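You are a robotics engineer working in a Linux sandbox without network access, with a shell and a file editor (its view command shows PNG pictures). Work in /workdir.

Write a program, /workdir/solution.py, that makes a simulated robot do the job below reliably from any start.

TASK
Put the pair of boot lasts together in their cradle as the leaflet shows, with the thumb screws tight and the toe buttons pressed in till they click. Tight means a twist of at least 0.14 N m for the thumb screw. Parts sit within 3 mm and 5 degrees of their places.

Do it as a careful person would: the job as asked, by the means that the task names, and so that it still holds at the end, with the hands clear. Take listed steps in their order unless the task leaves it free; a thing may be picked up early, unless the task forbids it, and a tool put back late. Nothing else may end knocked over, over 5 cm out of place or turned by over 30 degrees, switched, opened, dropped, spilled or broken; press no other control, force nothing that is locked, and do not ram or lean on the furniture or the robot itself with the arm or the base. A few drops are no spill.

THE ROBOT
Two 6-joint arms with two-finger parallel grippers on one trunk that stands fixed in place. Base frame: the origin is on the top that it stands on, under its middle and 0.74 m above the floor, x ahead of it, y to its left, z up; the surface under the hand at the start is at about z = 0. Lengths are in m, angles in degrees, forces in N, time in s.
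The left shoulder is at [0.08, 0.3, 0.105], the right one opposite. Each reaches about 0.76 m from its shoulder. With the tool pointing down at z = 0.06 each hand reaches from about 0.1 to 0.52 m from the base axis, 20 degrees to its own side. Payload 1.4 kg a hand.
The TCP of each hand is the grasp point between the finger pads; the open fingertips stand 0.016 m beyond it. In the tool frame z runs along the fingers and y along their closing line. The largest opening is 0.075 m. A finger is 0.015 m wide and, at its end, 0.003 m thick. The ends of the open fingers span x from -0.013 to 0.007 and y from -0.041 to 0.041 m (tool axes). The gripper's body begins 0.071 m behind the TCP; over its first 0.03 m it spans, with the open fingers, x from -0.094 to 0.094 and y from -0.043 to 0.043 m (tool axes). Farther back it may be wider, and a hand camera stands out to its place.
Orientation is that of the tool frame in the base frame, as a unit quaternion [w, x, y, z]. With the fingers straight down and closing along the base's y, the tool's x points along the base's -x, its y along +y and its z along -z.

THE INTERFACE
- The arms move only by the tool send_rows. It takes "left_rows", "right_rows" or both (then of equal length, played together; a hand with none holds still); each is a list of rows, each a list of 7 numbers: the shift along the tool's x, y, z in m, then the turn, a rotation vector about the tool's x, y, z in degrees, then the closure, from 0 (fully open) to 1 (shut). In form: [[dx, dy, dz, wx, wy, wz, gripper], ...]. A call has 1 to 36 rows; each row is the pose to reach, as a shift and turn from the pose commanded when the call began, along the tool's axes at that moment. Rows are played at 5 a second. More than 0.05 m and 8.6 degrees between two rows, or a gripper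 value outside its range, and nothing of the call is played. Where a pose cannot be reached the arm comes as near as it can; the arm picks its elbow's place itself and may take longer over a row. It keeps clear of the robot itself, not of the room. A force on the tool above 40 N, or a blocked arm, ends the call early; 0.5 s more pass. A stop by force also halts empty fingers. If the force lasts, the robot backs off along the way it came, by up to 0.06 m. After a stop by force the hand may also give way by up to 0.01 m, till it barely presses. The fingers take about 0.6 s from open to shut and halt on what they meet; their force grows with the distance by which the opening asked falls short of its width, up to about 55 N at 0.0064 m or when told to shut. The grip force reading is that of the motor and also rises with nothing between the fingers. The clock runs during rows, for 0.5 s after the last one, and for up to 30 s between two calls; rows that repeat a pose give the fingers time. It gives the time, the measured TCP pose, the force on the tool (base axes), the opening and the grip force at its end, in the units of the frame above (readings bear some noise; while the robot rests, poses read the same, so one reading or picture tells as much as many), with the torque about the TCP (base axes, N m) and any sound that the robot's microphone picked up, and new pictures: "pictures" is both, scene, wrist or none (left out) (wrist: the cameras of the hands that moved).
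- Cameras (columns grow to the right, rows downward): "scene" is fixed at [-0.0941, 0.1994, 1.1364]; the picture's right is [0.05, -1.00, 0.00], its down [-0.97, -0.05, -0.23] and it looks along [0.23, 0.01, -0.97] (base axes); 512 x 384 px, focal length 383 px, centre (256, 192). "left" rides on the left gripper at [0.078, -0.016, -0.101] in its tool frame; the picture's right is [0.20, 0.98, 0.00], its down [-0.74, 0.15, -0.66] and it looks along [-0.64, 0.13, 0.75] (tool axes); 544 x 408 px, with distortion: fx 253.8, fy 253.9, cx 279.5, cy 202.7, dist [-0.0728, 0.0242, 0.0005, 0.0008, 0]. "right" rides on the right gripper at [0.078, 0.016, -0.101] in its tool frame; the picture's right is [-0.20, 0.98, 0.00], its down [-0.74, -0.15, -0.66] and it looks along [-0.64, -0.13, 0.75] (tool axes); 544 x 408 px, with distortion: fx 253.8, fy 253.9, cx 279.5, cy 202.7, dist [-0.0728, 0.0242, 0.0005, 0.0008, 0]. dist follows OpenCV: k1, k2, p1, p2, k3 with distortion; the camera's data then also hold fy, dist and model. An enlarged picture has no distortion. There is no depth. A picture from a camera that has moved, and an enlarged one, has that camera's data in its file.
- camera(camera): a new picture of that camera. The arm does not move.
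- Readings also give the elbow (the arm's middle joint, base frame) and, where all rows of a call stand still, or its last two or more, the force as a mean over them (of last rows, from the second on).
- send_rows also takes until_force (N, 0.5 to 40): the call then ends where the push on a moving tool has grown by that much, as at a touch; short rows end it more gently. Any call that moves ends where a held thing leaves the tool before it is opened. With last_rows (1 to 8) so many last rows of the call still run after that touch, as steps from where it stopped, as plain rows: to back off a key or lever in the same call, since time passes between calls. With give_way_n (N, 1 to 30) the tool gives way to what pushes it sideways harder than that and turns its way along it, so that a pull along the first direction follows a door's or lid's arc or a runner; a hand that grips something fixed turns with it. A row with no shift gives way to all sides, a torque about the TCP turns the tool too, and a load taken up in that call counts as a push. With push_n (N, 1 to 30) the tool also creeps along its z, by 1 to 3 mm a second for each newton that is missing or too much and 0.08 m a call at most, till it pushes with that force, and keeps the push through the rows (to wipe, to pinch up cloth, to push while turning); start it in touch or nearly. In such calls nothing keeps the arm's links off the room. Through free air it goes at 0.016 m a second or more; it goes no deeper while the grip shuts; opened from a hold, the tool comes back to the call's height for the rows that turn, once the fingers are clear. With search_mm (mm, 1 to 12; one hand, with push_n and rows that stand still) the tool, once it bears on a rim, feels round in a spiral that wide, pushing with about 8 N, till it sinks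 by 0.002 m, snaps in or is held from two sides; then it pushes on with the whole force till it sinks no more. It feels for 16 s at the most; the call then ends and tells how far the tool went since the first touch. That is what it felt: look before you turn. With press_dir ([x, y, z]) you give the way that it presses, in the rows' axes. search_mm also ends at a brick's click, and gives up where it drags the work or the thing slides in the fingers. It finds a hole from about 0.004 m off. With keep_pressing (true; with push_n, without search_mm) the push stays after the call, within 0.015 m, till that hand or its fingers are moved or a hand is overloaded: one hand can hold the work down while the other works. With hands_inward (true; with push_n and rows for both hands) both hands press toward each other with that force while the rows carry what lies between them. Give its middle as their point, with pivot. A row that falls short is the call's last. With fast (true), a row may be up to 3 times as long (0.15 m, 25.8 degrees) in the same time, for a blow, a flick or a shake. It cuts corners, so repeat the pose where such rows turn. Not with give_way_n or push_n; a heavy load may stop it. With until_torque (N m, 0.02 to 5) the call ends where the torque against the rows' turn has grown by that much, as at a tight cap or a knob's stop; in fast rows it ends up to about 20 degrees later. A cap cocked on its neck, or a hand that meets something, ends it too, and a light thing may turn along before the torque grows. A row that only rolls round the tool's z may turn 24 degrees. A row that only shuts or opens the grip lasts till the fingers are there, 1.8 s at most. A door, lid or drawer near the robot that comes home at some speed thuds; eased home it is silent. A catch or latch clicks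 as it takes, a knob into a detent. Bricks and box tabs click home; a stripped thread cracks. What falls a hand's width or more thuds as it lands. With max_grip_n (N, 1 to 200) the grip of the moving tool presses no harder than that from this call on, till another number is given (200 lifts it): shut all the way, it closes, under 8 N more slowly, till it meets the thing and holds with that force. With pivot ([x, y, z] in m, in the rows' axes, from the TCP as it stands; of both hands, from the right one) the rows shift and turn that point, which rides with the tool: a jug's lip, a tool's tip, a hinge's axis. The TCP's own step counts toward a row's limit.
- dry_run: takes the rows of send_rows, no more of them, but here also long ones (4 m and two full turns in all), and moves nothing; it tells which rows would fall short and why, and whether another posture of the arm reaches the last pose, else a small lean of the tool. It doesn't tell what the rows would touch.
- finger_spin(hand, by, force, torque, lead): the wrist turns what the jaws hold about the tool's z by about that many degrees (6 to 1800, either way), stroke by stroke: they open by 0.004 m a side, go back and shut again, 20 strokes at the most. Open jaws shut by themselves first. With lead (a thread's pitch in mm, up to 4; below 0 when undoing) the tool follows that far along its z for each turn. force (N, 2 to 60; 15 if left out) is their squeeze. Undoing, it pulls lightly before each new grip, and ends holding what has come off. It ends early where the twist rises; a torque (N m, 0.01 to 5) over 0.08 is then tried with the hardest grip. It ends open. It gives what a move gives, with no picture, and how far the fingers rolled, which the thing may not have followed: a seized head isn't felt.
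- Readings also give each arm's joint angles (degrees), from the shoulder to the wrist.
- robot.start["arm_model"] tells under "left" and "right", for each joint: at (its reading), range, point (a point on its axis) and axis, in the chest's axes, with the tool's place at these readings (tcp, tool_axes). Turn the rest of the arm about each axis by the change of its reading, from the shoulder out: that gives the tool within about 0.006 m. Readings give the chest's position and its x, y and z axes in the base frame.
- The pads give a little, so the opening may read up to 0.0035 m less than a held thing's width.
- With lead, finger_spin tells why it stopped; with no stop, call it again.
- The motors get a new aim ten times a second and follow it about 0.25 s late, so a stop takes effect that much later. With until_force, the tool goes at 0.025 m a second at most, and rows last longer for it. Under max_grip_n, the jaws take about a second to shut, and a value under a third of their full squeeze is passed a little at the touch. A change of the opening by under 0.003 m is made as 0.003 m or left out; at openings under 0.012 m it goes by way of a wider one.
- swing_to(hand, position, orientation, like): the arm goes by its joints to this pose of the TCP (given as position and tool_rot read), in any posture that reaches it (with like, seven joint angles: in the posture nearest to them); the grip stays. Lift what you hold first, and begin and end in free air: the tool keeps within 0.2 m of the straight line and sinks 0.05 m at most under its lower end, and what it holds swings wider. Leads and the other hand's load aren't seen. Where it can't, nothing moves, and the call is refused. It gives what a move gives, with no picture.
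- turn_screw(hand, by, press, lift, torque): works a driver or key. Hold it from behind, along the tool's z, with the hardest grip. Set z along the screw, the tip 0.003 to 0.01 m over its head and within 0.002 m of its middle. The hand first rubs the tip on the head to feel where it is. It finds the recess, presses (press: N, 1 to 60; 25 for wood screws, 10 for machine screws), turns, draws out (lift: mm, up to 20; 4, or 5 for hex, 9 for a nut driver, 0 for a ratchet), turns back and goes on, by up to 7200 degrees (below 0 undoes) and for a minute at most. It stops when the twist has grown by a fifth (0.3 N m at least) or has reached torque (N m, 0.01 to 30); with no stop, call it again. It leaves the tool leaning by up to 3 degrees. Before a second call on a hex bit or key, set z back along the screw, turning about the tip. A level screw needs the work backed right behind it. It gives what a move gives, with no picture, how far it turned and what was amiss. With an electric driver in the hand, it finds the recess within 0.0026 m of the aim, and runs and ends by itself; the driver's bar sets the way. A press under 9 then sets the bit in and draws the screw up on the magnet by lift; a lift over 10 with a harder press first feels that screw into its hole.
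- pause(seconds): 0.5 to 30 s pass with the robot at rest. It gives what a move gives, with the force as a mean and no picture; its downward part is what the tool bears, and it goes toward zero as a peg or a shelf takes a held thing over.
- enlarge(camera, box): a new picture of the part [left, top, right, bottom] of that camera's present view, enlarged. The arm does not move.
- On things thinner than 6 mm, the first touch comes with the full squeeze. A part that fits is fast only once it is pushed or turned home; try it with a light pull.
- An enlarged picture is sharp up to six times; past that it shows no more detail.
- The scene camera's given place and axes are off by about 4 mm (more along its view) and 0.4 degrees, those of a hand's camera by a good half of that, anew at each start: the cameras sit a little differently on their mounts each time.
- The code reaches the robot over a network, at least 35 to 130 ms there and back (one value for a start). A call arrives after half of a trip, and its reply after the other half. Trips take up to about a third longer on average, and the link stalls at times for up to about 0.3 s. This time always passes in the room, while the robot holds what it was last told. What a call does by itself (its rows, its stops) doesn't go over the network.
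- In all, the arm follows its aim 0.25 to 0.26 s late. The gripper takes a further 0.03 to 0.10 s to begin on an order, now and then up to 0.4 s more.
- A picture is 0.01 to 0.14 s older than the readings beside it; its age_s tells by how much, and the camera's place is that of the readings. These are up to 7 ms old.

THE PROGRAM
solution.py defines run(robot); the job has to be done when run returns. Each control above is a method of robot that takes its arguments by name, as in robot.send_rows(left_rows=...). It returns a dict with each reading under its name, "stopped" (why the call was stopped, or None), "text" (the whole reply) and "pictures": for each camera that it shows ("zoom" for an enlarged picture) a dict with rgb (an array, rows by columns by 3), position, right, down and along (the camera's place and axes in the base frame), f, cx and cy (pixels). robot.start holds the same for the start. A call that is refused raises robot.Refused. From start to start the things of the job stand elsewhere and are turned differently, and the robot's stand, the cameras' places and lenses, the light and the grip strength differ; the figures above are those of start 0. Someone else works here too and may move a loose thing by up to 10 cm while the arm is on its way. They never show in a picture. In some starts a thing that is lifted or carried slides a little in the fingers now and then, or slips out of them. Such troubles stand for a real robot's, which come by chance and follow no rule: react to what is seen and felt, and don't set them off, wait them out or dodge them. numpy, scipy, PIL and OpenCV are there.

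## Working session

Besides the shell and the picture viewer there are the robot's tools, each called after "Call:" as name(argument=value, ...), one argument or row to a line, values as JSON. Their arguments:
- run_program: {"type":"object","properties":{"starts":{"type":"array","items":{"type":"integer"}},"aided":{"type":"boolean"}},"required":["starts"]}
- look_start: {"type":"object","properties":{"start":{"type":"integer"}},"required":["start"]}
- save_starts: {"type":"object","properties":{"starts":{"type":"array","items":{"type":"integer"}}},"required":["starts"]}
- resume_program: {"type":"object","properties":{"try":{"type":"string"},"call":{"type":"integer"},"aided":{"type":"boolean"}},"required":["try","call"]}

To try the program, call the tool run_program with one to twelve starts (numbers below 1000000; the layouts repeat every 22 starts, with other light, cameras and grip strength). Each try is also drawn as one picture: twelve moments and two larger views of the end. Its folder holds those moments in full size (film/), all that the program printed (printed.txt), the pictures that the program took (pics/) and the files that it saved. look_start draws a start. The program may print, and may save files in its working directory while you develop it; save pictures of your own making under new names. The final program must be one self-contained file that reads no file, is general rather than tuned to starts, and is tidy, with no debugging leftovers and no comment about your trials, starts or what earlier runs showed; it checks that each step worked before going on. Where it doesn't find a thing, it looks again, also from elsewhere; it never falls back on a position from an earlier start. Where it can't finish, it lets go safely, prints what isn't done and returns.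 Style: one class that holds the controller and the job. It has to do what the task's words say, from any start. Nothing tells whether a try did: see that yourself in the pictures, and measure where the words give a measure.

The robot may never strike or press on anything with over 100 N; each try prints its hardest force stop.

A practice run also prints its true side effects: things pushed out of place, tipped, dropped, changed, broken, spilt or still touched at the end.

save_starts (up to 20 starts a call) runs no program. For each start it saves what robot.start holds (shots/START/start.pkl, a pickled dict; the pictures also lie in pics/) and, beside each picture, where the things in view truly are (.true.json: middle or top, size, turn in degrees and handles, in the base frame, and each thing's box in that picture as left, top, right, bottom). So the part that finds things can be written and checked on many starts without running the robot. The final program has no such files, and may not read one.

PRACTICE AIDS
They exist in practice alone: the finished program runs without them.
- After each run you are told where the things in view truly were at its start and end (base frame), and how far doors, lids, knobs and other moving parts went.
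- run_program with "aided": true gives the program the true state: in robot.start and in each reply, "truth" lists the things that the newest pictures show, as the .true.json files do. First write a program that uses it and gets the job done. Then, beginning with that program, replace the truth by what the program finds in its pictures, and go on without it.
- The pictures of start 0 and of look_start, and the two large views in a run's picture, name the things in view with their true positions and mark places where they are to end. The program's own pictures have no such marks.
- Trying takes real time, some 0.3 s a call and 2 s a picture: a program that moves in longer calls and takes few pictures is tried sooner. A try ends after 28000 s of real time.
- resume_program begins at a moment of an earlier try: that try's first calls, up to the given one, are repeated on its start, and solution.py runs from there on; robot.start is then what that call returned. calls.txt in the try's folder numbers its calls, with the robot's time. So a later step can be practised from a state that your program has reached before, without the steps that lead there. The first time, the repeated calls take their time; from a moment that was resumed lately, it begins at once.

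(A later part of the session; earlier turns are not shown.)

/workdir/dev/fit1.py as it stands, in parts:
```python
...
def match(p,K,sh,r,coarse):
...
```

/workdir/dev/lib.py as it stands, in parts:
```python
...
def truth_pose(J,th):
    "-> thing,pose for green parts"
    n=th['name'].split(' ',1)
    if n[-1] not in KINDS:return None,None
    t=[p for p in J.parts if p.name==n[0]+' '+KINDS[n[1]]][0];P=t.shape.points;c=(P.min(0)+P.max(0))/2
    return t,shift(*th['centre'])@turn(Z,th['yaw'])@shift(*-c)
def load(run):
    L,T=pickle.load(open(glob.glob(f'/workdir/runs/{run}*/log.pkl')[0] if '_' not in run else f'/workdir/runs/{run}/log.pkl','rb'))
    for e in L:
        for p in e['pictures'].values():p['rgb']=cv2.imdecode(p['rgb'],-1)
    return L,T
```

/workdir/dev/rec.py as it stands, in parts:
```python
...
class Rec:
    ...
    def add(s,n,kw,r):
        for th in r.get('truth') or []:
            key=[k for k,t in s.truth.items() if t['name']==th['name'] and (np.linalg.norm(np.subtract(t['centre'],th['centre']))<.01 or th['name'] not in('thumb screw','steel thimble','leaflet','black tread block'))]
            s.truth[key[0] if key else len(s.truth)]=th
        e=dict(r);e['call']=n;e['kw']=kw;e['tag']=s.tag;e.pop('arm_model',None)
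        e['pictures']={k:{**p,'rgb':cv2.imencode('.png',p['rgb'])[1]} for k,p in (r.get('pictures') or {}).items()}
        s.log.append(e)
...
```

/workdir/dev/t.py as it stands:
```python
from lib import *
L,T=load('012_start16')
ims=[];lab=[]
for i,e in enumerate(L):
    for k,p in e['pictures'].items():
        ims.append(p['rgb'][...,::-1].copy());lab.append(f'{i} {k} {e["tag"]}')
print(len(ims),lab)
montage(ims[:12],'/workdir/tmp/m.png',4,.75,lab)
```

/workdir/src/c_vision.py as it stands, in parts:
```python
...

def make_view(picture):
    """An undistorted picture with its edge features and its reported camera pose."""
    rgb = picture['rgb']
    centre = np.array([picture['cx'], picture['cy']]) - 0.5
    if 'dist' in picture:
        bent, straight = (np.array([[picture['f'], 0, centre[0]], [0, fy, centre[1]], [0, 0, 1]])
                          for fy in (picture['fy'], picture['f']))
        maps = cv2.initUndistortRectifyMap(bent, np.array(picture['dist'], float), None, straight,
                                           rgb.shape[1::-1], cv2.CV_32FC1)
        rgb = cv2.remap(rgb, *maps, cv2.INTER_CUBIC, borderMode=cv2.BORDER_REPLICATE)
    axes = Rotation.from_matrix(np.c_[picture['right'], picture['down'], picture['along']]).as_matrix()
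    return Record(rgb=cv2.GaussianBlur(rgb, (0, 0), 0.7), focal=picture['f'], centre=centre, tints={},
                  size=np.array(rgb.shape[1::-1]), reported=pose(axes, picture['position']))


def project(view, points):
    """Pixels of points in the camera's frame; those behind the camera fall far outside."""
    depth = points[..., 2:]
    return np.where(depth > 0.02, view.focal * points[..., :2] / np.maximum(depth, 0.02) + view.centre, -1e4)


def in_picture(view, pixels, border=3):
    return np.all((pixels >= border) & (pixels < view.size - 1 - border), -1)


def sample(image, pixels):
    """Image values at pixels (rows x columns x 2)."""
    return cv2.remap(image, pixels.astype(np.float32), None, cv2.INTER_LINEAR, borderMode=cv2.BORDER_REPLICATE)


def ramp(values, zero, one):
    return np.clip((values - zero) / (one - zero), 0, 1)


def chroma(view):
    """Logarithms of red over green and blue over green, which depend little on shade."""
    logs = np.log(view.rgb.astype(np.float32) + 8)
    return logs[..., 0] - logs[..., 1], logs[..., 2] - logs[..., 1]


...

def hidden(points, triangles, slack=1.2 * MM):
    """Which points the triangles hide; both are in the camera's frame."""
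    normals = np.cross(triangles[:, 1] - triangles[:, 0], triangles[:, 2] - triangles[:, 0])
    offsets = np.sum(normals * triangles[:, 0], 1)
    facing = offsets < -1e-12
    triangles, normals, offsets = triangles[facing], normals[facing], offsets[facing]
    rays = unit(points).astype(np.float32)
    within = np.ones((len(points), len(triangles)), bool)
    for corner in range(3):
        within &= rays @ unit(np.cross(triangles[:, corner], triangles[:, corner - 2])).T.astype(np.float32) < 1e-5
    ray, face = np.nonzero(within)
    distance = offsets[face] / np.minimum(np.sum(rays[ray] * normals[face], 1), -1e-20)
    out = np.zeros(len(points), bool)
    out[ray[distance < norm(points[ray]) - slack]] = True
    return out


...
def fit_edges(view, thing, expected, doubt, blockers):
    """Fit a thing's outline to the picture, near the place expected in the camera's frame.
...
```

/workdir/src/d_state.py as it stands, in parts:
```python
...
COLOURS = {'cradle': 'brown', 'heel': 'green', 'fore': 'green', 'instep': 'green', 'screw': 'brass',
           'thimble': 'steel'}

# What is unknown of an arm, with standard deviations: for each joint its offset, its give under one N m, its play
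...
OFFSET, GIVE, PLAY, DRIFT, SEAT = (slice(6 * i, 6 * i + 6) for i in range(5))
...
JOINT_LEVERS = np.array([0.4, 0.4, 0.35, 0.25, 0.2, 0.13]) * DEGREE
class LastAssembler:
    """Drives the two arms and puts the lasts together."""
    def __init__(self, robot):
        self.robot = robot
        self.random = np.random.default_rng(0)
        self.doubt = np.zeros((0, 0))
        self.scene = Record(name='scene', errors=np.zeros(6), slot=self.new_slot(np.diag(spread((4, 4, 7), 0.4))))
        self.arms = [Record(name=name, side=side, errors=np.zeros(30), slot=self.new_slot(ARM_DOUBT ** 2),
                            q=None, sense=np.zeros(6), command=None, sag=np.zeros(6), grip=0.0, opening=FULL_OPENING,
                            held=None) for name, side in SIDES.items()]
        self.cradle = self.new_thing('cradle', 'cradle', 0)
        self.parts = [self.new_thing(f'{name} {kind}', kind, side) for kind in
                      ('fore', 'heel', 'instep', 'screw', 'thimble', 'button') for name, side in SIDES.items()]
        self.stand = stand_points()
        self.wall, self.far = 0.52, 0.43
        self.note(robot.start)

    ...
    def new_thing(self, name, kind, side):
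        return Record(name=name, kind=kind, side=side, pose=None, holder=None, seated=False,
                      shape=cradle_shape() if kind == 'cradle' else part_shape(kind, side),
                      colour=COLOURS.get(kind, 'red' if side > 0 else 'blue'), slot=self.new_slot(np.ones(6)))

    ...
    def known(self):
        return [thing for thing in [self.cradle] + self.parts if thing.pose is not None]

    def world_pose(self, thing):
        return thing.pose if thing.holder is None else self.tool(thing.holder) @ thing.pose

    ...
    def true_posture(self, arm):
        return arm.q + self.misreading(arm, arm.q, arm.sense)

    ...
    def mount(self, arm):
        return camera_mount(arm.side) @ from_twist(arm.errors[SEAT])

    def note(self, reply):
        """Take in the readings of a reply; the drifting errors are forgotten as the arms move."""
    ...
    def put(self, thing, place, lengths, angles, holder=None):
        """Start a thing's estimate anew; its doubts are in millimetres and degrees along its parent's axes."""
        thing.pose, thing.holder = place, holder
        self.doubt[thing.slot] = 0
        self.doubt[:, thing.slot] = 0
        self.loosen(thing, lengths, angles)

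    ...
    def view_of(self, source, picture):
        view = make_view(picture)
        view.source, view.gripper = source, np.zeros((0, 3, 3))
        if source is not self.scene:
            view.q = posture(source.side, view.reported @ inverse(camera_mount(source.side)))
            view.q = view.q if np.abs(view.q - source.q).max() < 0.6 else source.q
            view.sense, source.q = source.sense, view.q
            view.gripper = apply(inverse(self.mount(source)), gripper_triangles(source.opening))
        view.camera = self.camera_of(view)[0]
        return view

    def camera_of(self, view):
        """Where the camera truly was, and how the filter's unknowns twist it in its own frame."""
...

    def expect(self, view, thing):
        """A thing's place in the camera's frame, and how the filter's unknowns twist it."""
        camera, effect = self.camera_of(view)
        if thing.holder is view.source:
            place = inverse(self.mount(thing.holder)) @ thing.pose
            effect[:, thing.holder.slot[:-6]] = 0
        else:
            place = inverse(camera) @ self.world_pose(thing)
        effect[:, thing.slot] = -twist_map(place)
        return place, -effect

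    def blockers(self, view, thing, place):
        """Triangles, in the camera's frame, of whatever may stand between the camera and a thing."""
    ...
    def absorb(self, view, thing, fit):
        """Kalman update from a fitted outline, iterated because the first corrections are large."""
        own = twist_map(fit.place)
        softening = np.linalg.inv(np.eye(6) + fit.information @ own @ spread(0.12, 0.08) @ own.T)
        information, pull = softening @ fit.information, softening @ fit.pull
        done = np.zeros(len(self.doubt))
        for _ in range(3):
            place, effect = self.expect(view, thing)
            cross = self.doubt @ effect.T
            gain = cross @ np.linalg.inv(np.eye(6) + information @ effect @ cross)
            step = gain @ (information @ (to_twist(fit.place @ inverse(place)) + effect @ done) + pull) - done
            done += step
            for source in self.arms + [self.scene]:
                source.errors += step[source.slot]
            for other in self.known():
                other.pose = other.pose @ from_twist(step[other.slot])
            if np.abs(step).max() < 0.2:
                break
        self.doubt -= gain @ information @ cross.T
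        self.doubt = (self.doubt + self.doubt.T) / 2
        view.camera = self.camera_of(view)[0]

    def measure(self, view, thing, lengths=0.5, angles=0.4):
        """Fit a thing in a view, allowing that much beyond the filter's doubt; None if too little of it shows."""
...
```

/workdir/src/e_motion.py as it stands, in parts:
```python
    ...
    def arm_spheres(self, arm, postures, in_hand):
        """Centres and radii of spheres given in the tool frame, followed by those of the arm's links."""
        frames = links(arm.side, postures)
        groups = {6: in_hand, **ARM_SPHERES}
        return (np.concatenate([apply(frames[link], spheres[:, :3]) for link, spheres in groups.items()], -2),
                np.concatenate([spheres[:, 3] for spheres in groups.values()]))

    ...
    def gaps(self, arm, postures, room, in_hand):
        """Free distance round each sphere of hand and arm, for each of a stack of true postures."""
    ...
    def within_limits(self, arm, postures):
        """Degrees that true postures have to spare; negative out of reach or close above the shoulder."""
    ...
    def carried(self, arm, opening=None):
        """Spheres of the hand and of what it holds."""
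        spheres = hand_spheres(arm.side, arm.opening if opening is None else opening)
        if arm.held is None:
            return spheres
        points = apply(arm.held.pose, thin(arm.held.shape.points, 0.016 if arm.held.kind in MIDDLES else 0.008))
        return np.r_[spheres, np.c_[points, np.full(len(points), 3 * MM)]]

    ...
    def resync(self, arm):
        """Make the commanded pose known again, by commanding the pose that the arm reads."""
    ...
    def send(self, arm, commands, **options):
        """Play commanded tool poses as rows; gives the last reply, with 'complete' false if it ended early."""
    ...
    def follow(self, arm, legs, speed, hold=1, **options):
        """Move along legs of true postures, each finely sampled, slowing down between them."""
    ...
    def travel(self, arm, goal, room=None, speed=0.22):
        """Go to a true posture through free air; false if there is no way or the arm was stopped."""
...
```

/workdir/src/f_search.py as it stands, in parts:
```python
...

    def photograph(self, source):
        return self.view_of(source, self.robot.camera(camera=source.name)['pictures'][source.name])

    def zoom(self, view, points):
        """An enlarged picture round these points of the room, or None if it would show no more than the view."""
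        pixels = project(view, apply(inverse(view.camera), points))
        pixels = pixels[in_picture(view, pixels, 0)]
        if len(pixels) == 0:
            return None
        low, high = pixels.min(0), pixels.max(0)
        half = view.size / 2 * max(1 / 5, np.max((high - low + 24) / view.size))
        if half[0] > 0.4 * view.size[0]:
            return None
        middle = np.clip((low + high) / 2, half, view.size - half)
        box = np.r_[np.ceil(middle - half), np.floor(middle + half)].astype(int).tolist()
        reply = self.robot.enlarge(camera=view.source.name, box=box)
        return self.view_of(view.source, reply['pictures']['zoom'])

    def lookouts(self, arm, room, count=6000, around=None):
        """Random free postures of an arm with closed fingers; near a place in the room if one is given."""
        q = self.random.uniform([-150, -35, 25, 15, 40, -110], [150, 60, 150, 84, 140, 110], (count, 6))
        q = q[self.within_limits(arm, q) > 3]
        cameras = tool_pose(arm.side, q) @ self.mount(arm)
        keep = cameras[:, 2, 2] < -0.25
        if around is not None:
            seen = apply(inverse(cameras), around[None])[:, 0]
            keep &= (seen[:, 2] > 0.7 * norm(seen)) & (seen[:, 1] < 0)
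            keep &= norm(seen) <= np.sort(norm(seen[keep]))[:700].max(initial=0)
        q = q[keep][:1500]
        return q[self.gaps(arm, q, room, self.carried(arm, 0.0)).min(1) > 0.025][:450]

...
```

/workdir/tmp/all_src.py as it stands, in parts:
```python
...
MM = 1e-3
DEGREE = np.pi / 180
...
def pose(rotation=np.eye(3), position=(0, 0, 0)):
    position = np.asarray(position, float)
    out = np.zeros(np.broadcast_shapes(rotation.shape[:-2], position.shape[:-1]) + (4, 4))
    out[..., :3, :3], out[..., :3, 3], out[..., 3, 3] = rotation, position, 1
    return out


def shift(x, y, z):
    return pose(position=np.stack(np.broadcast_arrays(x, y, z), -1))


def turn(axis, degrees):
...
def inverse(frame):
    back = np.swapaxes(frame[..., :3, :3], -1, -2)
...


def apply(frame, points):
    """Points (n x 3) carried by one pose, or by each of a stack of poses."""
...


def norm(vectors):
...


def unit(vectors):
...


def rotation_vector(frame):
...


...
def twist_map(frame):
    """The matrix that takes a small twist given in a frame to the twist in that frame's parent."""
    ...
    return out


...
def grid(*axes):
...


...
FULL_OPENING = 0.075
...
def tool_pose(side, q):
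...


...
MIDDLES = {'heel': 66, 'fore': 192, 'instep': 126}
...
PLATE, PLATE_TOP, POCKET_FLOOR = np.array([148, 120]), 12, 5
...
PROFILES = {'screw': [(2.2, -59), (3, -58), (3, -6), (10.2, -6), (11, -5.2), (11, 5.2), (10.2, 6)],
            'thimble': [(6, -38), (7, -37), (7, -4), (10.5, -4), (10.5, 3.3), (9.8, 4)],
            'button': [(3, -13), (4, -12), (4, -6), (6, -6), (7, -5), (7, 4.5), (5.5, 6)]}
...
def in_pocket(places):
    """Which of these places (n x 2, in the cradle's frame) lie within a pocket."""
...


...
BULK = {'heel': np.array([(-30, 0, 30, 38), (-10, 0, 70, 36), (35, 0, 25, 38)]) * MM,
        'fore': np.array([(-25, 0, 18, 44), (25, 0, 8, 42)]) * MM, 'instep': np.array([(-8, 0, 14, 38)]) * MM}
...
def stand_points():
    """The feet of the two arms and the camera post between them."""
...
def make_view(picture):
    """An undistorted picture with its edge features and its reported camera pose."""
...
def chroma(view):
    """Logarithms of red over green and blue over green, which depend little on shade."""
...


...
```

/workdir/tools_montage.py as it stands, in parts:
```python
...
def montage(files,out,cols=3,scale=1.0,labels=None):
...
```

View /workdir/tmp/m.png

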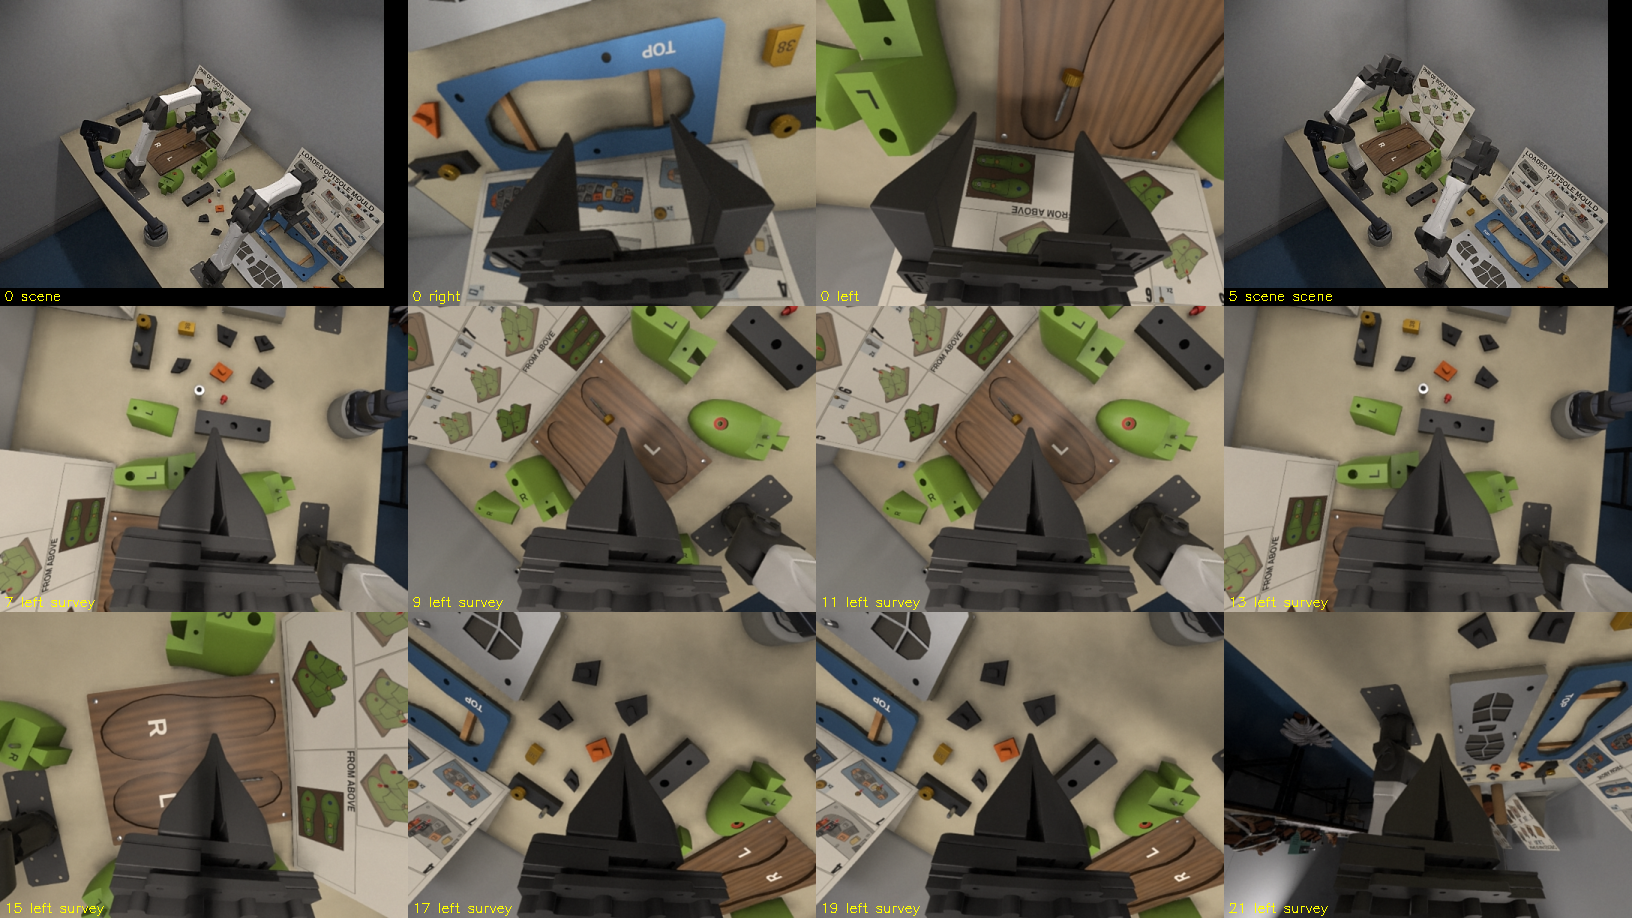

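```bash
cd /workdir; export OMP_NUM_THREADS=1 OPENBLAS_NUM_THREADS=1; sed -i 's/ims\[:12\],.\/workdir\/tmp\/m.png.,4,.75,lab/ims[15:25],"\/workdir\/tmp\/m.png",4,.75,lab[15:25]/' dev/t.py; rm -f tmp/m.png; cd dev; python3 t.py >/dev/null
```

```text
(no output)
```

View /workdir/tmp/m.png

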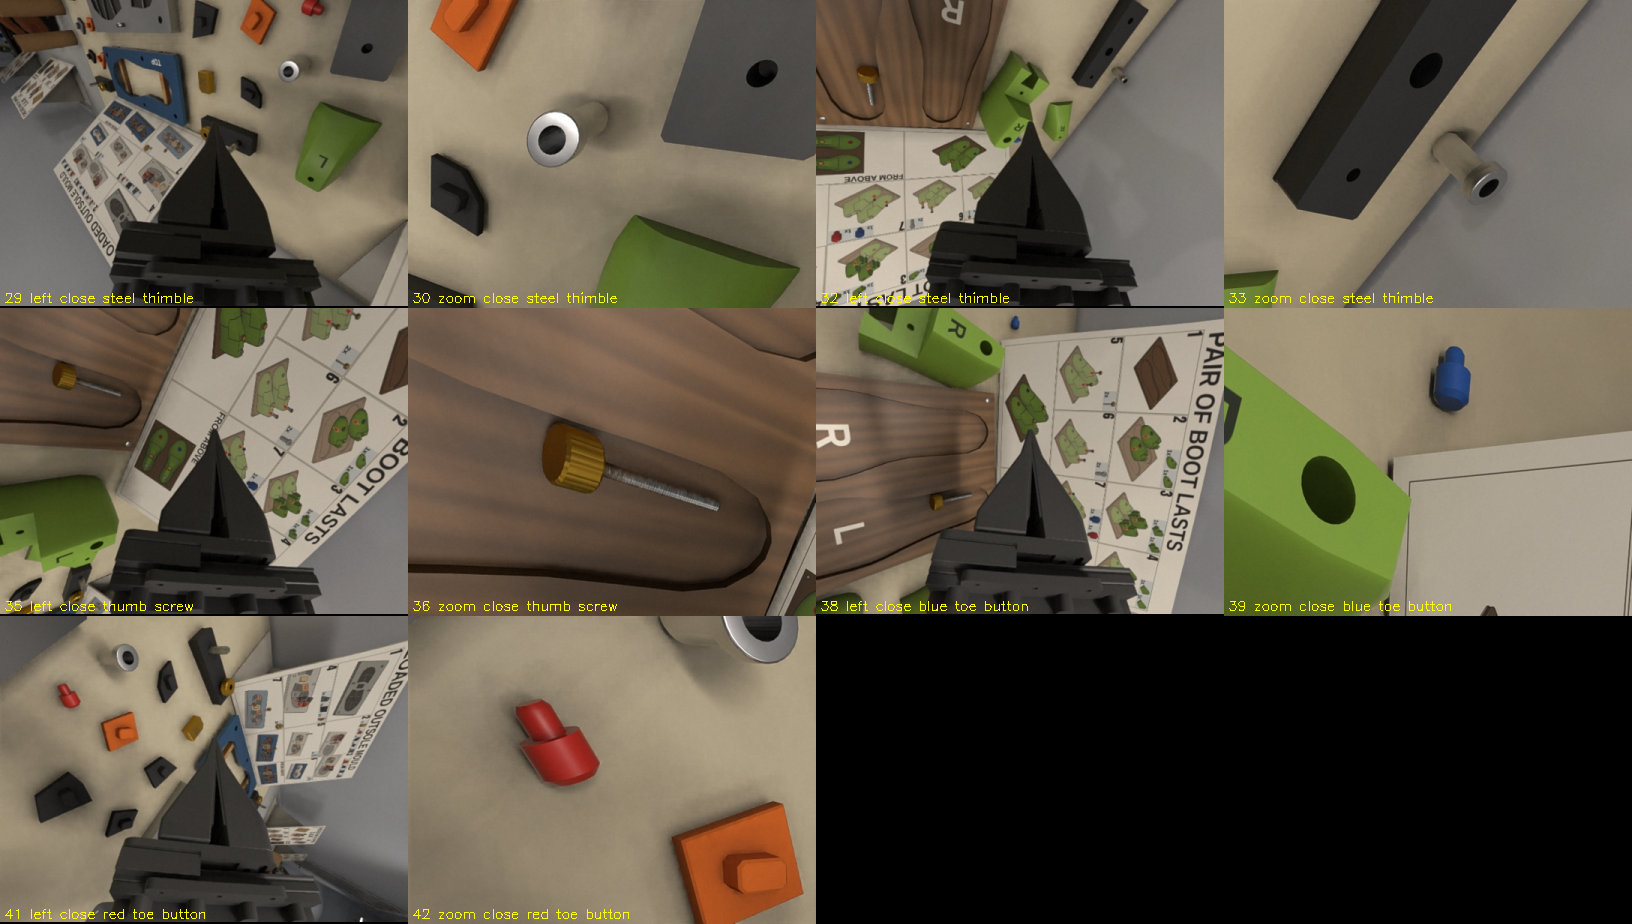

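```bash
cd /workdir; export OMP_NUM_THREADS=1 OPENBLAS_NUM_THREADS=1; cat > dev/t.py <<'E'
from lib import *
L,T=load('012_start16')
ims=[]
def ch(p):
    v=make_view(p);r,b=chroma(v);return v,r,b
sel=[(7,'left'),(15,'left'),(32,'left'),(5,'scene')]
for i,k in sel:
    v,r,b=ch(L[i]['pictures'][k])
    r=cv2.GaussianBlur(r,(0,0),1);b=cv2.GaussianBlur(b,(0,0),1)
    ims+= [v.rgb[...,::-1].copy(),cv2.applyColorMap(np.clip((r+.1)/.4*255,0,255).astype(np.uint8),cv2.COLORMAP_JET),cv2.applyColorMap(np.clip((b+.4)/.5*255,0,255).astype(np.uint8),cv2.COLORMAP_JET)]
montage(ims,'/workdir/tmp/m.png',3,.7)
E
rm -f tmp/m.png; cd dev; python3 t.py
```

```text
(no output)
```

View /workdir/tmp/m.png

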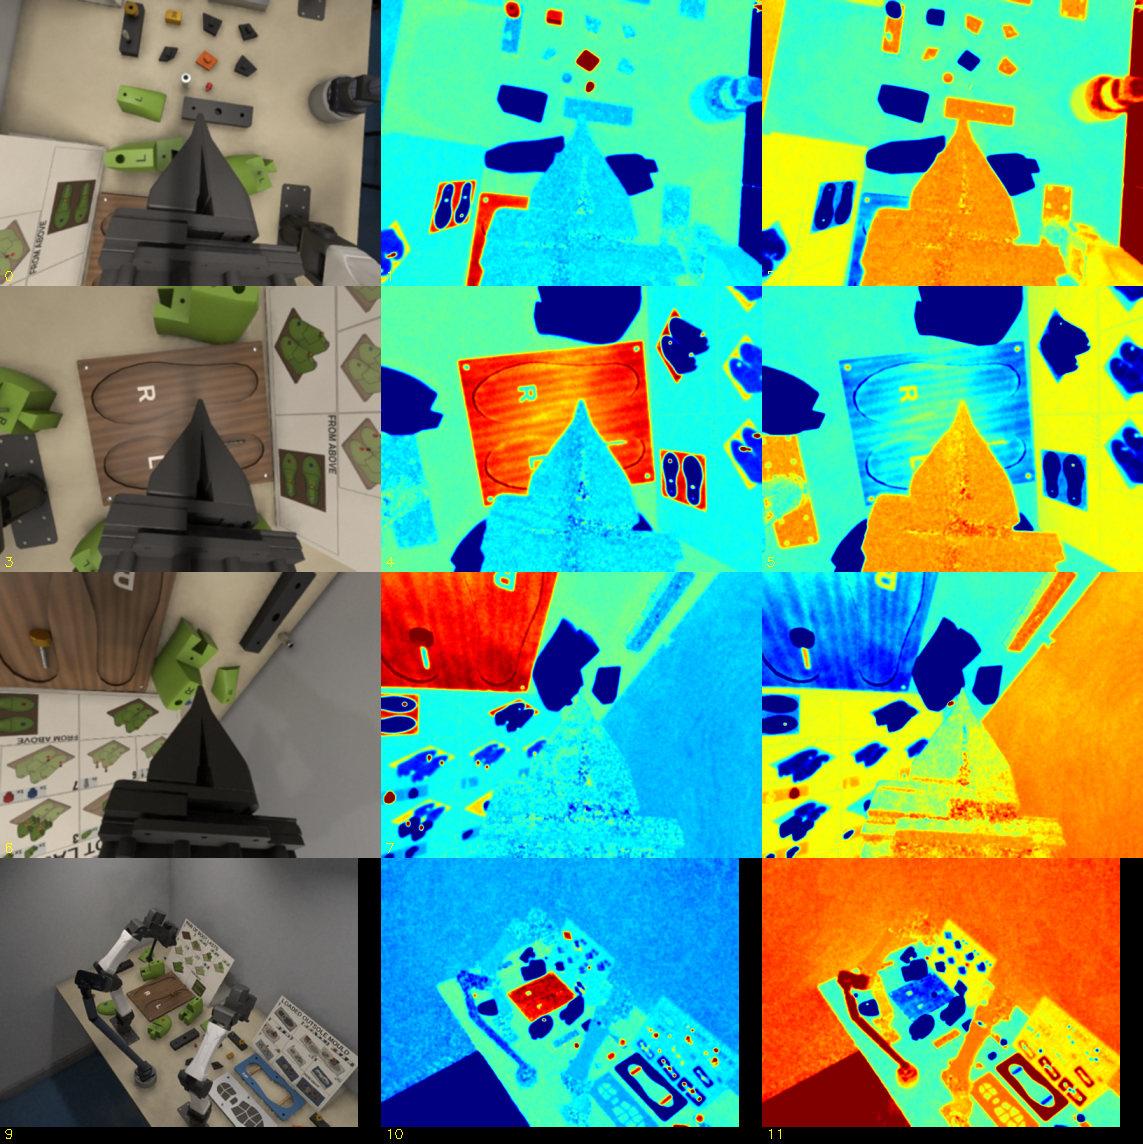

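```bash
cd /workdir; python3 - <<'E'
import re
p='src/c_vision.py';s=open(p).read()
a=s.index('def chroma(view):');b=s.index('def hidden(points')
s=s[:a]+'''def shades(view):
    """Logarithms of red over green and of blue over green, which depend little on shadow, and of the brightness."""
    logs = np.log(view.rgb.astype(np.float32) + 8)
    return np.stack([logs[..., 0] - logs[..., 1], logs[..., 2] - logs[..., 1], logs[..., 1]], -1)


def tint(view, name):
    """How well each pixel fits a material's colour, from 0 to 255; colours are judged against the table's."""
    if name not in view.tints:
        red, blue, light = np.moveaxis(shades(view) - np.float32(view.source.table), -1, 0)
        rules = {'table': lambda: ramp(np.hypot(red, 0.85 * blue), 0.06, 0.04) * ramp(light, -1.1, -0.9),
                 'green': lambda: ramp(red, -0.05, -0.15) * ramp(blue, -0.1, -0.3),
                 'brown': lambda: ramp(red, 0.05, 0.1) * ramp(red, 0.4, 0.3) * ramp(abs(blue + 0.08), 0.25, 0.17),
                 'red': lambda: ramp(red, 0.4, 0.6) * ramp(blue + 0.25 * red, -0.05, 0.1),
                 'blue': lambda: ramp(blue - red, 0.55, 0.8),
                 'brass': lambda: ramp(blue, -0.3, -0.55) * ramp(red, -0.02, 0.08) * ramp(red, 0.6, 0.45),
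                 'steel': lambda: np.ones_like(red),
                 'hollow': lambda: ramp(cv2.morphologyEx(light, cv2.MORPH_BLACKHAT, np.ones((27, 27))), 0.45, 0.75)}
        view.tints[name] = np.round(255 * rules[name]()).astype(np.uint8)
    return view.tints[name]


def ground(view):
    """How well each pixel fits the table or the cradle."""
    return np.maximum(tint(view, 'table'), tint(view, 'brown'))


def silhouette(view, triangles):
    """The pixels that triangles in the camera's frame cover."""
    mask = np.zeros(view.size[::-1], np.uint8)
    for corners in np.round(project(view, triangles[triangles[..., 2].min(1) > 0.021])).astype(np.int32):
        cv2.fillConvexPoly(mask, corners, 255)
    return mask


def seen_at(view, image, points):
    """Values from 0 to 1 that an image of the view has at points of the room; 0 outside it."""
    pixels = project(view, apply(inverse(view.camera), points.reshape(-1, 3)))
    columns, rows = np.round(pixels).clip(0, view.size - 1).astype(int).T
    return (in_picture(view, pixels, 1) * image[rows, columns] / np.float32(255)).reshape(points.shape[:-1])


def at_height(view, pixel, height):
    """Where the ray through a pixel comes down to a height; far off if it doesn't."""
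    ray = view.camera[:3, :3] @ np.r_[(pixel - view.centre) / view.focal, 1]
    return view.camera[:3, 3] + ray * (view.camera[2, 3] - height) / max(-ray[2], 0.01)


def blobs(mask):
    """Middle and area of each patch in a mask, and the pixels of a ring round it."""
    _, labels, stats, middles = cv2.connectedComponentsWithStats(mask.astype(np.uint8))
    for label in np.flatnonzero(stats[1:, 4] >= 12) + 1:
        left, top = np.maximum(stats[label, :2] - 6, 0)
        patch = (labels[top:top + stats[label, 3] + 12, left:left + stats[label, 2] + 12] == label).astype(np.uint8)
        rows, columns = np.nonzero(cv2.dilate(patch, np.ones((9, 9))) > cv2.dilate(patch, np.ones((3, 3))))
        yield middles[label], stats[label, 4], (rows + top, columns + left)


def best_matches(maps, weights, points, yaws):
    """Scores and poses of a template on maps of the table, best first, one for each yaw.

    The points of the template are given as x, y and the number of a map.
    """
    found, half = [], int(norm(points[:, :2]).max() / CELL) + 2
    for yaw in yaws:
        cells = np.round(points[:, :2] @ turn(Z, yaw)[:2, :2].T / CELL).astype(int) + half
        kernels = np.zeros((len(maps), 2 * half + 1, 2 * half + 1), np.float32)
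        np.add.at(kernels, (points[:, 2].astype(int), *cells.T), weights)
        scores = sum(cv2.filter2D(layer, -1, kernel, borderType=cv2.BORDER_CONSTANT)
                     for layer, kernel in zip(maps, kernels) if kernel.any())
        best = np.unravel_index(scores.argmax(), scores.shape)
        found.append((scores[best], shift(*CELLS[best][:2], 0) @ turn(Z, yaw)))
    return sorted(found, key=lambda match: -match[0])


def block_template(shape):
    """Points within a block at each of BLOCK_LEVELS, and points just outside it, with their weights."""
    points, weights, step = [], [], CELL / 2
    places = grid(*[np.arange(-0.1, 0.1, step)] * 2)
    for level, height in enumerate(BLOCK_LEVELS):
        solid_there = shape.points[shape.points[:, 2] > height, :2]
        distance = cKDTree(np.r_[solid_there, [[9, 9]]]).query(places)[0]
        below = cKDTree(shape.points[:, :2]).query(places)[0]
        inside, outside = distance < 2.5 * MM, (distance > 7 * MM) & (below < 0.015)
        points.append(np.c_[places, np.full(len(places), level)][inside | outside])
        weights.append(np.where(inside, 1, -0.5)[inside | outside])
    weights = np.concatenate(weights)
    return weights / weights.clip(0).sum(), np.concatenate(points)


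'''+s[b:]
s=s.replace('''def make_view(picture):''','''# The cells of the maps of the table, and the heights at which room is mapped and blocks are sought.
CELL = 8 * MM
CELLS = np.stack(np.meshgrid(np.arange(-0.12, 0.72, CELL), np.arange(-0.75, 0.9, CELL), 0, indexing='ij'), -1)[:, :, 0]
ROOM_LEVELS = np.array([2, 14, 26, 38, 50]) * MM
BLOCK_LEVELS = np.array([8, 28, 55, 82]) * MM


def layers(heights):
    return CELLS + np.multiply.outer(heights, [0, 0, 1])[:, None, None]


def make_view(picture):''')
open(p,'w').write(s)

p='src/d_state.py';s=open(p).read()
s=s.replace('''        self.stand = stand_points()
        self.wall, self.far = 0.52, 0.43
''','''        for source in self.arms + [self.scene]:
            source.table, source.samples = np.array([0.06, -0.18, 4.9]), []
        self.stand = stand_points()
        self.clear = np.zeros((len(ROOM_LEVELS), *CELLS.shape[:2]), bool)
        self.wall, self.far, self.clutter = 0.48, 0.4, None
        self.views, self.unmapped, self.dismissed = [], [], []
''')
s=s.replace('''        view.camera = self.camera_of(view)[0]
        return view
''','''        view.camera = self.camera_of(view)[0]
        view.open = cv2.erode(255 - silhouette(view, view.gripper), np.ones((7, 7)))
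        return view
''')
s=s.replace('''    def expect(self, view, thing):''','''    def aim_doubt(self, view):
        """By how many degrees the camera may have pointed elsewhere."""
        view.camera, effect = self.camera_of(view)
        return np.sqrt(np.trace(effect[3:] @ self.doubt @ effect[3:].T)) / DEGREE

    def expect(self, view, thing):''')
open(p,'w').write(s)

p='src/f_search.py';s=open(p).read()
s=s[:s.index('    def lookouts')]
s=s.replace('''    def photograph(self, source):
        return self.view_of(source, self.robot.camera(camera=source.name)['pictures'][source.name])
''','''    def photograph(self, source):
        """A new picture; it also tells more of how the table's colour looks to this camera."""
        view = self.view_of(source, self.robot.camera(camera=source.name)['pictures'][source.name])
        places = CELLS[8:68:2, 20:158:2].reshape(-1, 3)
        places = places[(seen_at(view, view.open, places) > 0) & (self.support(places) == 0)]
        if len(places) > 50 and len(source.samples) < 12:
            samples = sample(shades(view), project(view, apply(inverse(view.camera), places))[None])[0]
            source.samples.append(samples[(norm(samples[:, :2] - [0.06, -0.18]) < 0.16) & (samples[:, 2] > 4)])
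            samples = np.concatenate(source.samples + [source.table[None]])
            source.table = np.median(samples, 0)
            for width in (0.06, 0.04, 0.03):
                source.table = np.exp(-(norm((samples - source.table)[:, :2]) / width) ** 2) @ np.c_[
                    samples, np.ones(len(samples))]
                source.table = source.table[:3] / source.table[3]
        return view
''')
s+='''    def showing(self, view, thing, place):
        """Shares of a thing's telling surface that show its own colour and the ground's; zeros if it is hidden."""
        points = thing.shape.points
        if thing.kind in ('screw', 'thimble'):
            points = points[points[:, 2] > (-5 if thing.kind == 'screw' else 3.5) * MM]
        points = apply(place, points[::1 + len(points) // 250])
        shown = in_picture(view, project(view, points)) & ~hidden(points, self.blockers(view, thing, place))
        if shown.mean() < (0.1 if thing.kind not in PROFILES else 0.3):
            return 0, 0
        points = apply(view.camera, points[shown])
        return seen_at(view, tint(view, thing.colour), points).mean(), seen_at(view, ground(view), points).mean()

    def convincing(self, view, thing, fit):
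        if fit is None or fit.share < 0.4 or fit.matched.sum() < 14:
            return False
        own, bare = self.showing(view, thing, fit.place)
        return bare < 0.5 if thing.kind == 'thimble' else own > 0.5 or thing.kind == 'cradle'

    def track(self, view, things):
        """Follow things in a view, the largest first, and give up those that have left their place."""
        seen = []
        for thing in sorted(things, key=lambda thing: -len(thing.shape.points)):
            fit = self.measure(view, thing)
            if self.convincing(view, thing, fit):
                self.absorb(view, thing, fit)
                seen.append(thing.name)
            elif fit and thing.kind != 'cradle' and thing.holder is None and self.aim_doubt(view) < 1:
                if self.showing(view, thing, self.expect(view, thing)[0])[1] > 0.7:
                    thing.pose, thing.seated, self.views = None, False, []
        return seen

    def observe(self, source):
        """Take a picture, follow what is known in it and seek what is not."""
        view = self.photograph(source)
        view.seen = self.track(view, self.known())
        self.views = self.views[-20:] + [view]
        self.unmapped.append(view)
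        if self.cradle.pose is None:
            self.seek_cradle(view)
        elif source is not self.scene:
            self.seek_blocks()
            self.seek_small_parts(view)
        self.map_room()
        return view

    # ------------------------------------------------------------------------------- the map of the table

    def support(self, places):
        """Height of the table or the cradle under these places."""
        heights = np.zeros(len(places))
        if self.cradle.pose is not None:
            local = apply(inverse(self.cradle.pose), places)[:, :2]
            on_plate = np.all(np.abs(local) < PLATE * MM, 1)
            heights[on_plate] = np.where(in_pocket(local[on_plate]), POCKET_FLOOR, PLATE_TOP) * MM
        return heights

    def map_room(self):
        """Room is clear where a well-aimed picture shows the ground through it, and where known things lie."""
        aimed = [self.aim_doubt(view) < 0.9 for view in self.unmapped]
        for view in [view for view, good in zip(self.unmapped, aimed) if good]:
            kernel = np.ones((3, 3) if view.source is not self.scene else (7, 7))
            bare = cv2.erode(np.minimum(cv2.medianBlur(ground(view), 3), view.open), kernel)
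            points = layers(ROOM_LEVELS)
            near = norm(points - view.camera[:3, 3]) < (0.65 if view.source is not self.scene else 2)
            self.clear |= near & (seen_at(view, bare, points) > 0.5)
        self.unmapped = [view for view, good in zip(self.unmapped, aimed) if not good][-8:]
        for thing in self.known():
            if thing.holder is None:
                cells = (apply(thing.pose, thing.shape.points)[:, :2] - CELLS[0, 0, :2]) / CELL
                mask = np.zeros(CELLS.shape[:2], np.uint8)
                mask[tuple(np.round(cells).clip(0, np.array(mask.shape) - 1).astype(int).T)] = 1
                self.clear |= cv2.dilate(mask, np.ones((3, 3))) > 0
        rows = np.flatnonzero(self.clear[0].sum(0) >= 8)
        self.wall = max(self.wall, CELLS[0, rows.max(initial=0), 1] + CELL / 2)
        self.clutter = None

    def clutter_points(self):
        """Points on what may stand about besides the parts: small things, the sloping leaflets, the back wall."""
        if self.clutter is None:
            filled = np.logical_and.accumulate(~self.clear)
            inner = np.stack([cv2.erode(layer.astype(np.uint8), np.ones((3, 3))) > 0 for layer in filled])
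            inner &= np.r_[filled[1:], filled[:1] & False]
            rows = np.searchsorted(CELLS[:, 0, 0], self.far + 0.03 + ROOM_LEVELS / LEAFLET_SLOPE)
            blocked = np.all(~self.clear[np.arange(len(rows)), rows], 0).astype(np.uint8)
            blocked = cv2.morphologyEx(blocked, cv2.MORPH_OPEN, np.ones((18, 1)))[:, 0] > 0
            slopes = grid(np.arange(0, 0.2, 0.008), CELLS[0, blocked, 1])
            self.clutter = np.r_[layers(ROOM_LEVELS + 4 * MM)[filled & ~inner],
                                 np.c_[slopes + [self.far, 0], slopes[:, 0] * LEAFLET_SLOPE],
                                 grid([self.far + 0.28], CELLS[0, ::3, 1], np.arange(0, 0.5, 0.024))]
        return self.clutter

    # ------------------------------------------------------------------------------- finding things

    def seek_cradle(self, view):
        """The cradle is the large brown rectangle before the robot."""
        points = layers([PLATE_TOP * MM])
        evidence = seen_at(view, tint(view, 'brown') & view.open, points)
        evidence -= seen_at(view, tint(view, 'table') & view.open, points)
        evidence *= (points[..., 0] > -0.03) & (points[..., 0] < 0.6)
        places = grid(np.arange(-0.176, 0.18, CELL), np.arange(-0.144, 0.15, CELL), [0])
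        inside = np.all(np.abs(places[:, :2]) < PLATE * MM, 1)
        score, place = best_matches(np.float32(evidence), np.where(inside, 1, -0.4) / inside.sum(), places,
                                    range(-24, 25, 3))[0]
        if score < 0.3:
            return
        doubt = self.aim_doubt(view)
        self.put(self.cradle, place, (10 + 5 * doubt, 10 + 5 * doubt, 0.3), (0.05, 0.05, 3 + doubt))
        if self.track(view, [self.cradle]) or view.source is self.scene:
            self.far = apply(self.cradle.pose, self.cradle.shape.sparse)[:, 0].max()
        else:
            self.cradle.pose = None

    def missing(self, kinds):
        return [part for part in self.parts if part.pose is None and part.kind in kinds]

    def seek_blocks(self):
        """Match the missing blocks to the room that looks green from every side, and check them by their edges."""
        views = [view for view in self.views if self.missing(MIDDLES) and view.source is not self.scene
                 and self.aim_doubt(view) < 1.5]
        if not views:
            return
        points = layers(BLOCK_LEVELS)
        green, other = np.zeros((2, *points.shape[:-1]), np.float32)
        for view in views:
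            covered = [apply(inverse(view.camera) @ self.world_pose(part), part.shape.triangles)
                       for part in self.known() if part.kind in MIDDLES]
            usable = view.open & ~silhouette(view, np.concatenate(covered + [np.zeros((0, 3, 3))]))
            weight = ramp(norm(points - view.camera[:3, 3]), 0.8, 0.3)
            green += weight * seen_at(view, tint(view, 'green') & usable, points)
            other += weight * seen_at(view, ground(view) & usable, points)
        evidence = (green - 2 * other) / (green + 2 * other + 0.2)
        for kind in MIDDLES:
            for _ in self.missing([kind]):
                matches = best_matches(evidence, *block_template(self.missing([kind])[0].shape), range(0, 360, 10))
                matches = [place for score, place in matches if score > max(0.35, 0.8 * matches[0][0])]
                if not matches or not self.check_block(kind, matches, views):
                    break
                return self.seek_blocks()

    def check_block(self, kind, matches, views):
        """Fit both mirror forms at the best matches, in the views that show most; keep the one that convinces."""
        tried, outcomes = [], []
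        for place in matches:
            if len(tried) == 3 or any(norm(rotation_vector(inverse(place) @ old)) < 25 * DEGREE for old in tried):
                continue
            tried.append(place)
            for part in self.missing([kind]):
                points = apply(place, part.shape.sparse)
                shown = [seen_at(view, tint(view, 'green') & view.open, points).mean() for view in views]
                merit = ramp(np.array(shown), 0.6, 1) / [norm(view.camera[:3, 3] - place[:3, 3]) for view in views]
                self.put(part, place, (5, 5, 0.3), (0.2, 0.2, 7))
                fits = [(views[i], self.measure(views[i], part)) for i in np.argsort(-merit)[:3] if merit[i] > 1]
                shares = [fit.share if self.convincing(view, part, fit) else 0 for view, fit in fits]
                outcomes.append((np.mean(shares or [0]), part, place, fits))
                part.pose = None
        share, part, place, fits = max(outcomes, key=lambda outcome: outcome[0])
        self.log(kind, [(o[1].name[0], round(o[0], 2)) for o in outcomes], len(fits))
        if share < 0.5:
            return False
        self.put(part, place, (5, 5, 0.3), (0.2, 0.2, 7))
        for view, _ in fits:
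            self.track(view, [part])
        return part.pose is not None

    def seek_small_parts(self, view):
        """Enlarge each patch that may be a missing small part, and try the part there in each way it can rest."""
        for part in self.missing(PROFILES) if self.aim_doubt(view) < 1.5 else []:
            clue, size = CLUES[part.kind]
            for pixel, area, ring in blobs((tint(view, clue or part.colour) & view.open) > 128):
                spot = at_height(view, pixel, (RESTS[part.kind][0][1] + 3) * MM)
                distance = norm(spot - view.camera[:3, 3])
                if not (0.3 < area * (distance / view.focal) ** 2 / size < 3.3 and distance < 0.6
                        and -0.12 < spot[0] < 0.7 and self.promising(view, part, spot, ring)):
                    continue
                close = self.zoom(view, spot + grid(*[[-1, 1]] * 2, [0]) * 1.1 * norm(part.shape.points).max())
                if self.check_small_part(close or view, part, spot):
                    break
                self.dismissed.append((part.colour, spot, distance))

    def promising(self, view, part, spot, ring):
        """Whether a patch is worth a closer look: its surroundings fit, and it is neither known nor dismissed."""
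        if part.kind == 'thimble':
            around = shades(view)[ring] - view.source.table
            fitting = np.mean((np.abs(around[:, :2] - [-0.02, 0.08]).max(1) < 0.16) & (around[:, 2] > -0.8))
            fitting *= np.mean(around[:, 1] > 0.04) > 0.3
        else:
            fitting = 2 * ground(view)[ring].mean() / 255
        distance = norm(spot - view.camera[:3, 3])
        return (fitting > 0.65 and view.open[ring].all()
                and not any(other.colour == part.colour and norm(self.world_pose(other)[:2, 3] - spot[:2]) < 0.02
                            for other in self.known())
                and sum(1 if distance < 0.75 * far else 2 for colour, old, far in self.dismissed
                        if colour == part.colour and norm(old - spot) < 0.015) < 3)

    def resting(self, part, view, pixel):
        """Poses in which a small part may rest with its telling patch on a pixel."""
        for tilt, height in RESTS[part.kind]:
            spot = at_height(view, pixel, height * MM)
            spot = at_height(view, pixel, height * MM + self.support(spot[None])[0])
            for yaw in range(0, 360, 24) if 0 < tilt < 180 else [0]:
                place = shift(*spot) @ turn(Z, yaw) @ turn(Y, tilt)
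                if part.kind == 'screw' and 0 < tilt < 180:
                    head, tip = self.support(apply(place, np.array([[0, 0, 0], [0, 0, -0.055]])))
                    place = place @ turn(Y, (tip - head) / 0.055 / DEGREE)
                yield place @ shift(0, 0, PATCH_SHIFTS[part.kind] * MM)

    def check_small_part(self, view, part, spot):
        pixel, outcomes = project(view, apply(inverse(view.camera), spot[None]))[0], []
        for place in self.resting(part, view, pixel):
            self.put(part, place, 2.5, (2, 2, 10))
            local = inverse(view.camera) @ place
            doubt = twist_map(local) @ self.doubt[np.ix_(part.slot, part.slot)] @ twist_map(local).T
            fit = fit_edges(view, part, local, doubt, self.blockers(view, part, local))
            if self.convincing(view, part, fit):
                shank = fit.matched[fit.points[:, 2] < -7 * MM]
                if part.kind == 'thimble' or len(shank) == 0 or shank.mean() > 0.35:
                    outcomes.append(((fit.matched - 0.3).sum(), fit))
        part.pose = None
        fit = max(outcomes, key=lambda outcome: outcome[0])[1] if outcomes else None
        self.log(part.name, spot, fit and round(fit.share, 2), len(outcomes))
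        if fit is None or fit.share < 0.5:
            return False
        self.put(part, view.camera @ fit.place, (12, 12, 2.5), (4, 4, 4))
        self.absorb(view, part, fit)
        return True

    def log(self, *items):
        pass

    # ------------------------------------------------------------------------------- where to look from

    def lookouts(self, arm, room, around=None):
        """Random free postures of an arm with closed fingers; near a place in the room if one is given."""
        q = self.random.uniform([-150, -35, 25, 15, 40, -110], [150, 60, 150, 84, 140, 110], (20000, 6))
        q = q[self.within_limits(arm, q) > 3]
        tools = tool_pose(arm.side, q)
        cameras = tools @ self.mount(arm)
        keep = (cameras[:, 2, 2] < -0.35) & (tools[:, 2, 3] > room.floor + 0.04) & (tools[:, 1, 3] < self.wall)
        if around is not None:
            seen = apply(inverse(cameras), around[None])[:, 0]
            keep &= (seen[:, 2] > 0.7 * norm(seen)) & (seen[:, 1] < 0)
            keep &= norm(seen) <= np.sort(norm(seen[keep]))[:900].max(initial=0)
        q = q[keep][:1500]
        return q[self.gaps(arm, q, room, self.carried(arm, 0.0)).min(1) > 0.025][:500]

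    def sight(self, arm, postures, points):
        """Pixels to the millimetre at which each posture's camera would show each point; 0 where it would not."""
        cameras = tool_pose(arm.side, postures) @ self.mount(arm)
        seen = apply(inverse(cameras), points).astype(np.float32)
        depth = np.maximum(seen[..., 2], 0.02)
        across, down = seen[..., 0] / depth, seen[..., 1] / depth
        shown = (np.abs(across) < 0.9) & (down > -0.68) & (down < np.minimum(0.35, 1.2 * np.abs(across) - 0.3))
        spheres = [(0.06, 0.3 * side, z, 0.045) for side in (1, -1) for z in (0.03, 0.1)]
        spheres += [(-0.27 * z, 0, z, 0.045) for z in (0.03, 0.1, 0.17)]
        spheres += [(*centre, radius) for thing in self.known() if thing.kind in MIDDLES and thing.holder is None
                    for centre, radius in zip(apply(thing.pose, BULK[thing.kind][:, :3]), BULK[thing.kind][:, 3])]
        spheres = np.array(spheres)
        spheres = spheres[np.max(norm(spheres[:, None, :3] - points), 1) > 1.3 * spheres[:, 3]]
        own, radii = self.arm_spheres(arm, postures, np.zeros((0, 4)))
        centres = apply(inverse(cameras), np.concatenate([np.tile(spheres[:, :3], (len(own), 1, 1)), own[:, :3]], 1))
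        distance, rays = norm(seen), unit(seen)
        for centre, radius in zip(np.moveaxis(centres.astype(np.float32), 1, 0), np.r_[spheres[:, 3], radii]):
            along = (rays @ centre[..., None])[..., 0]
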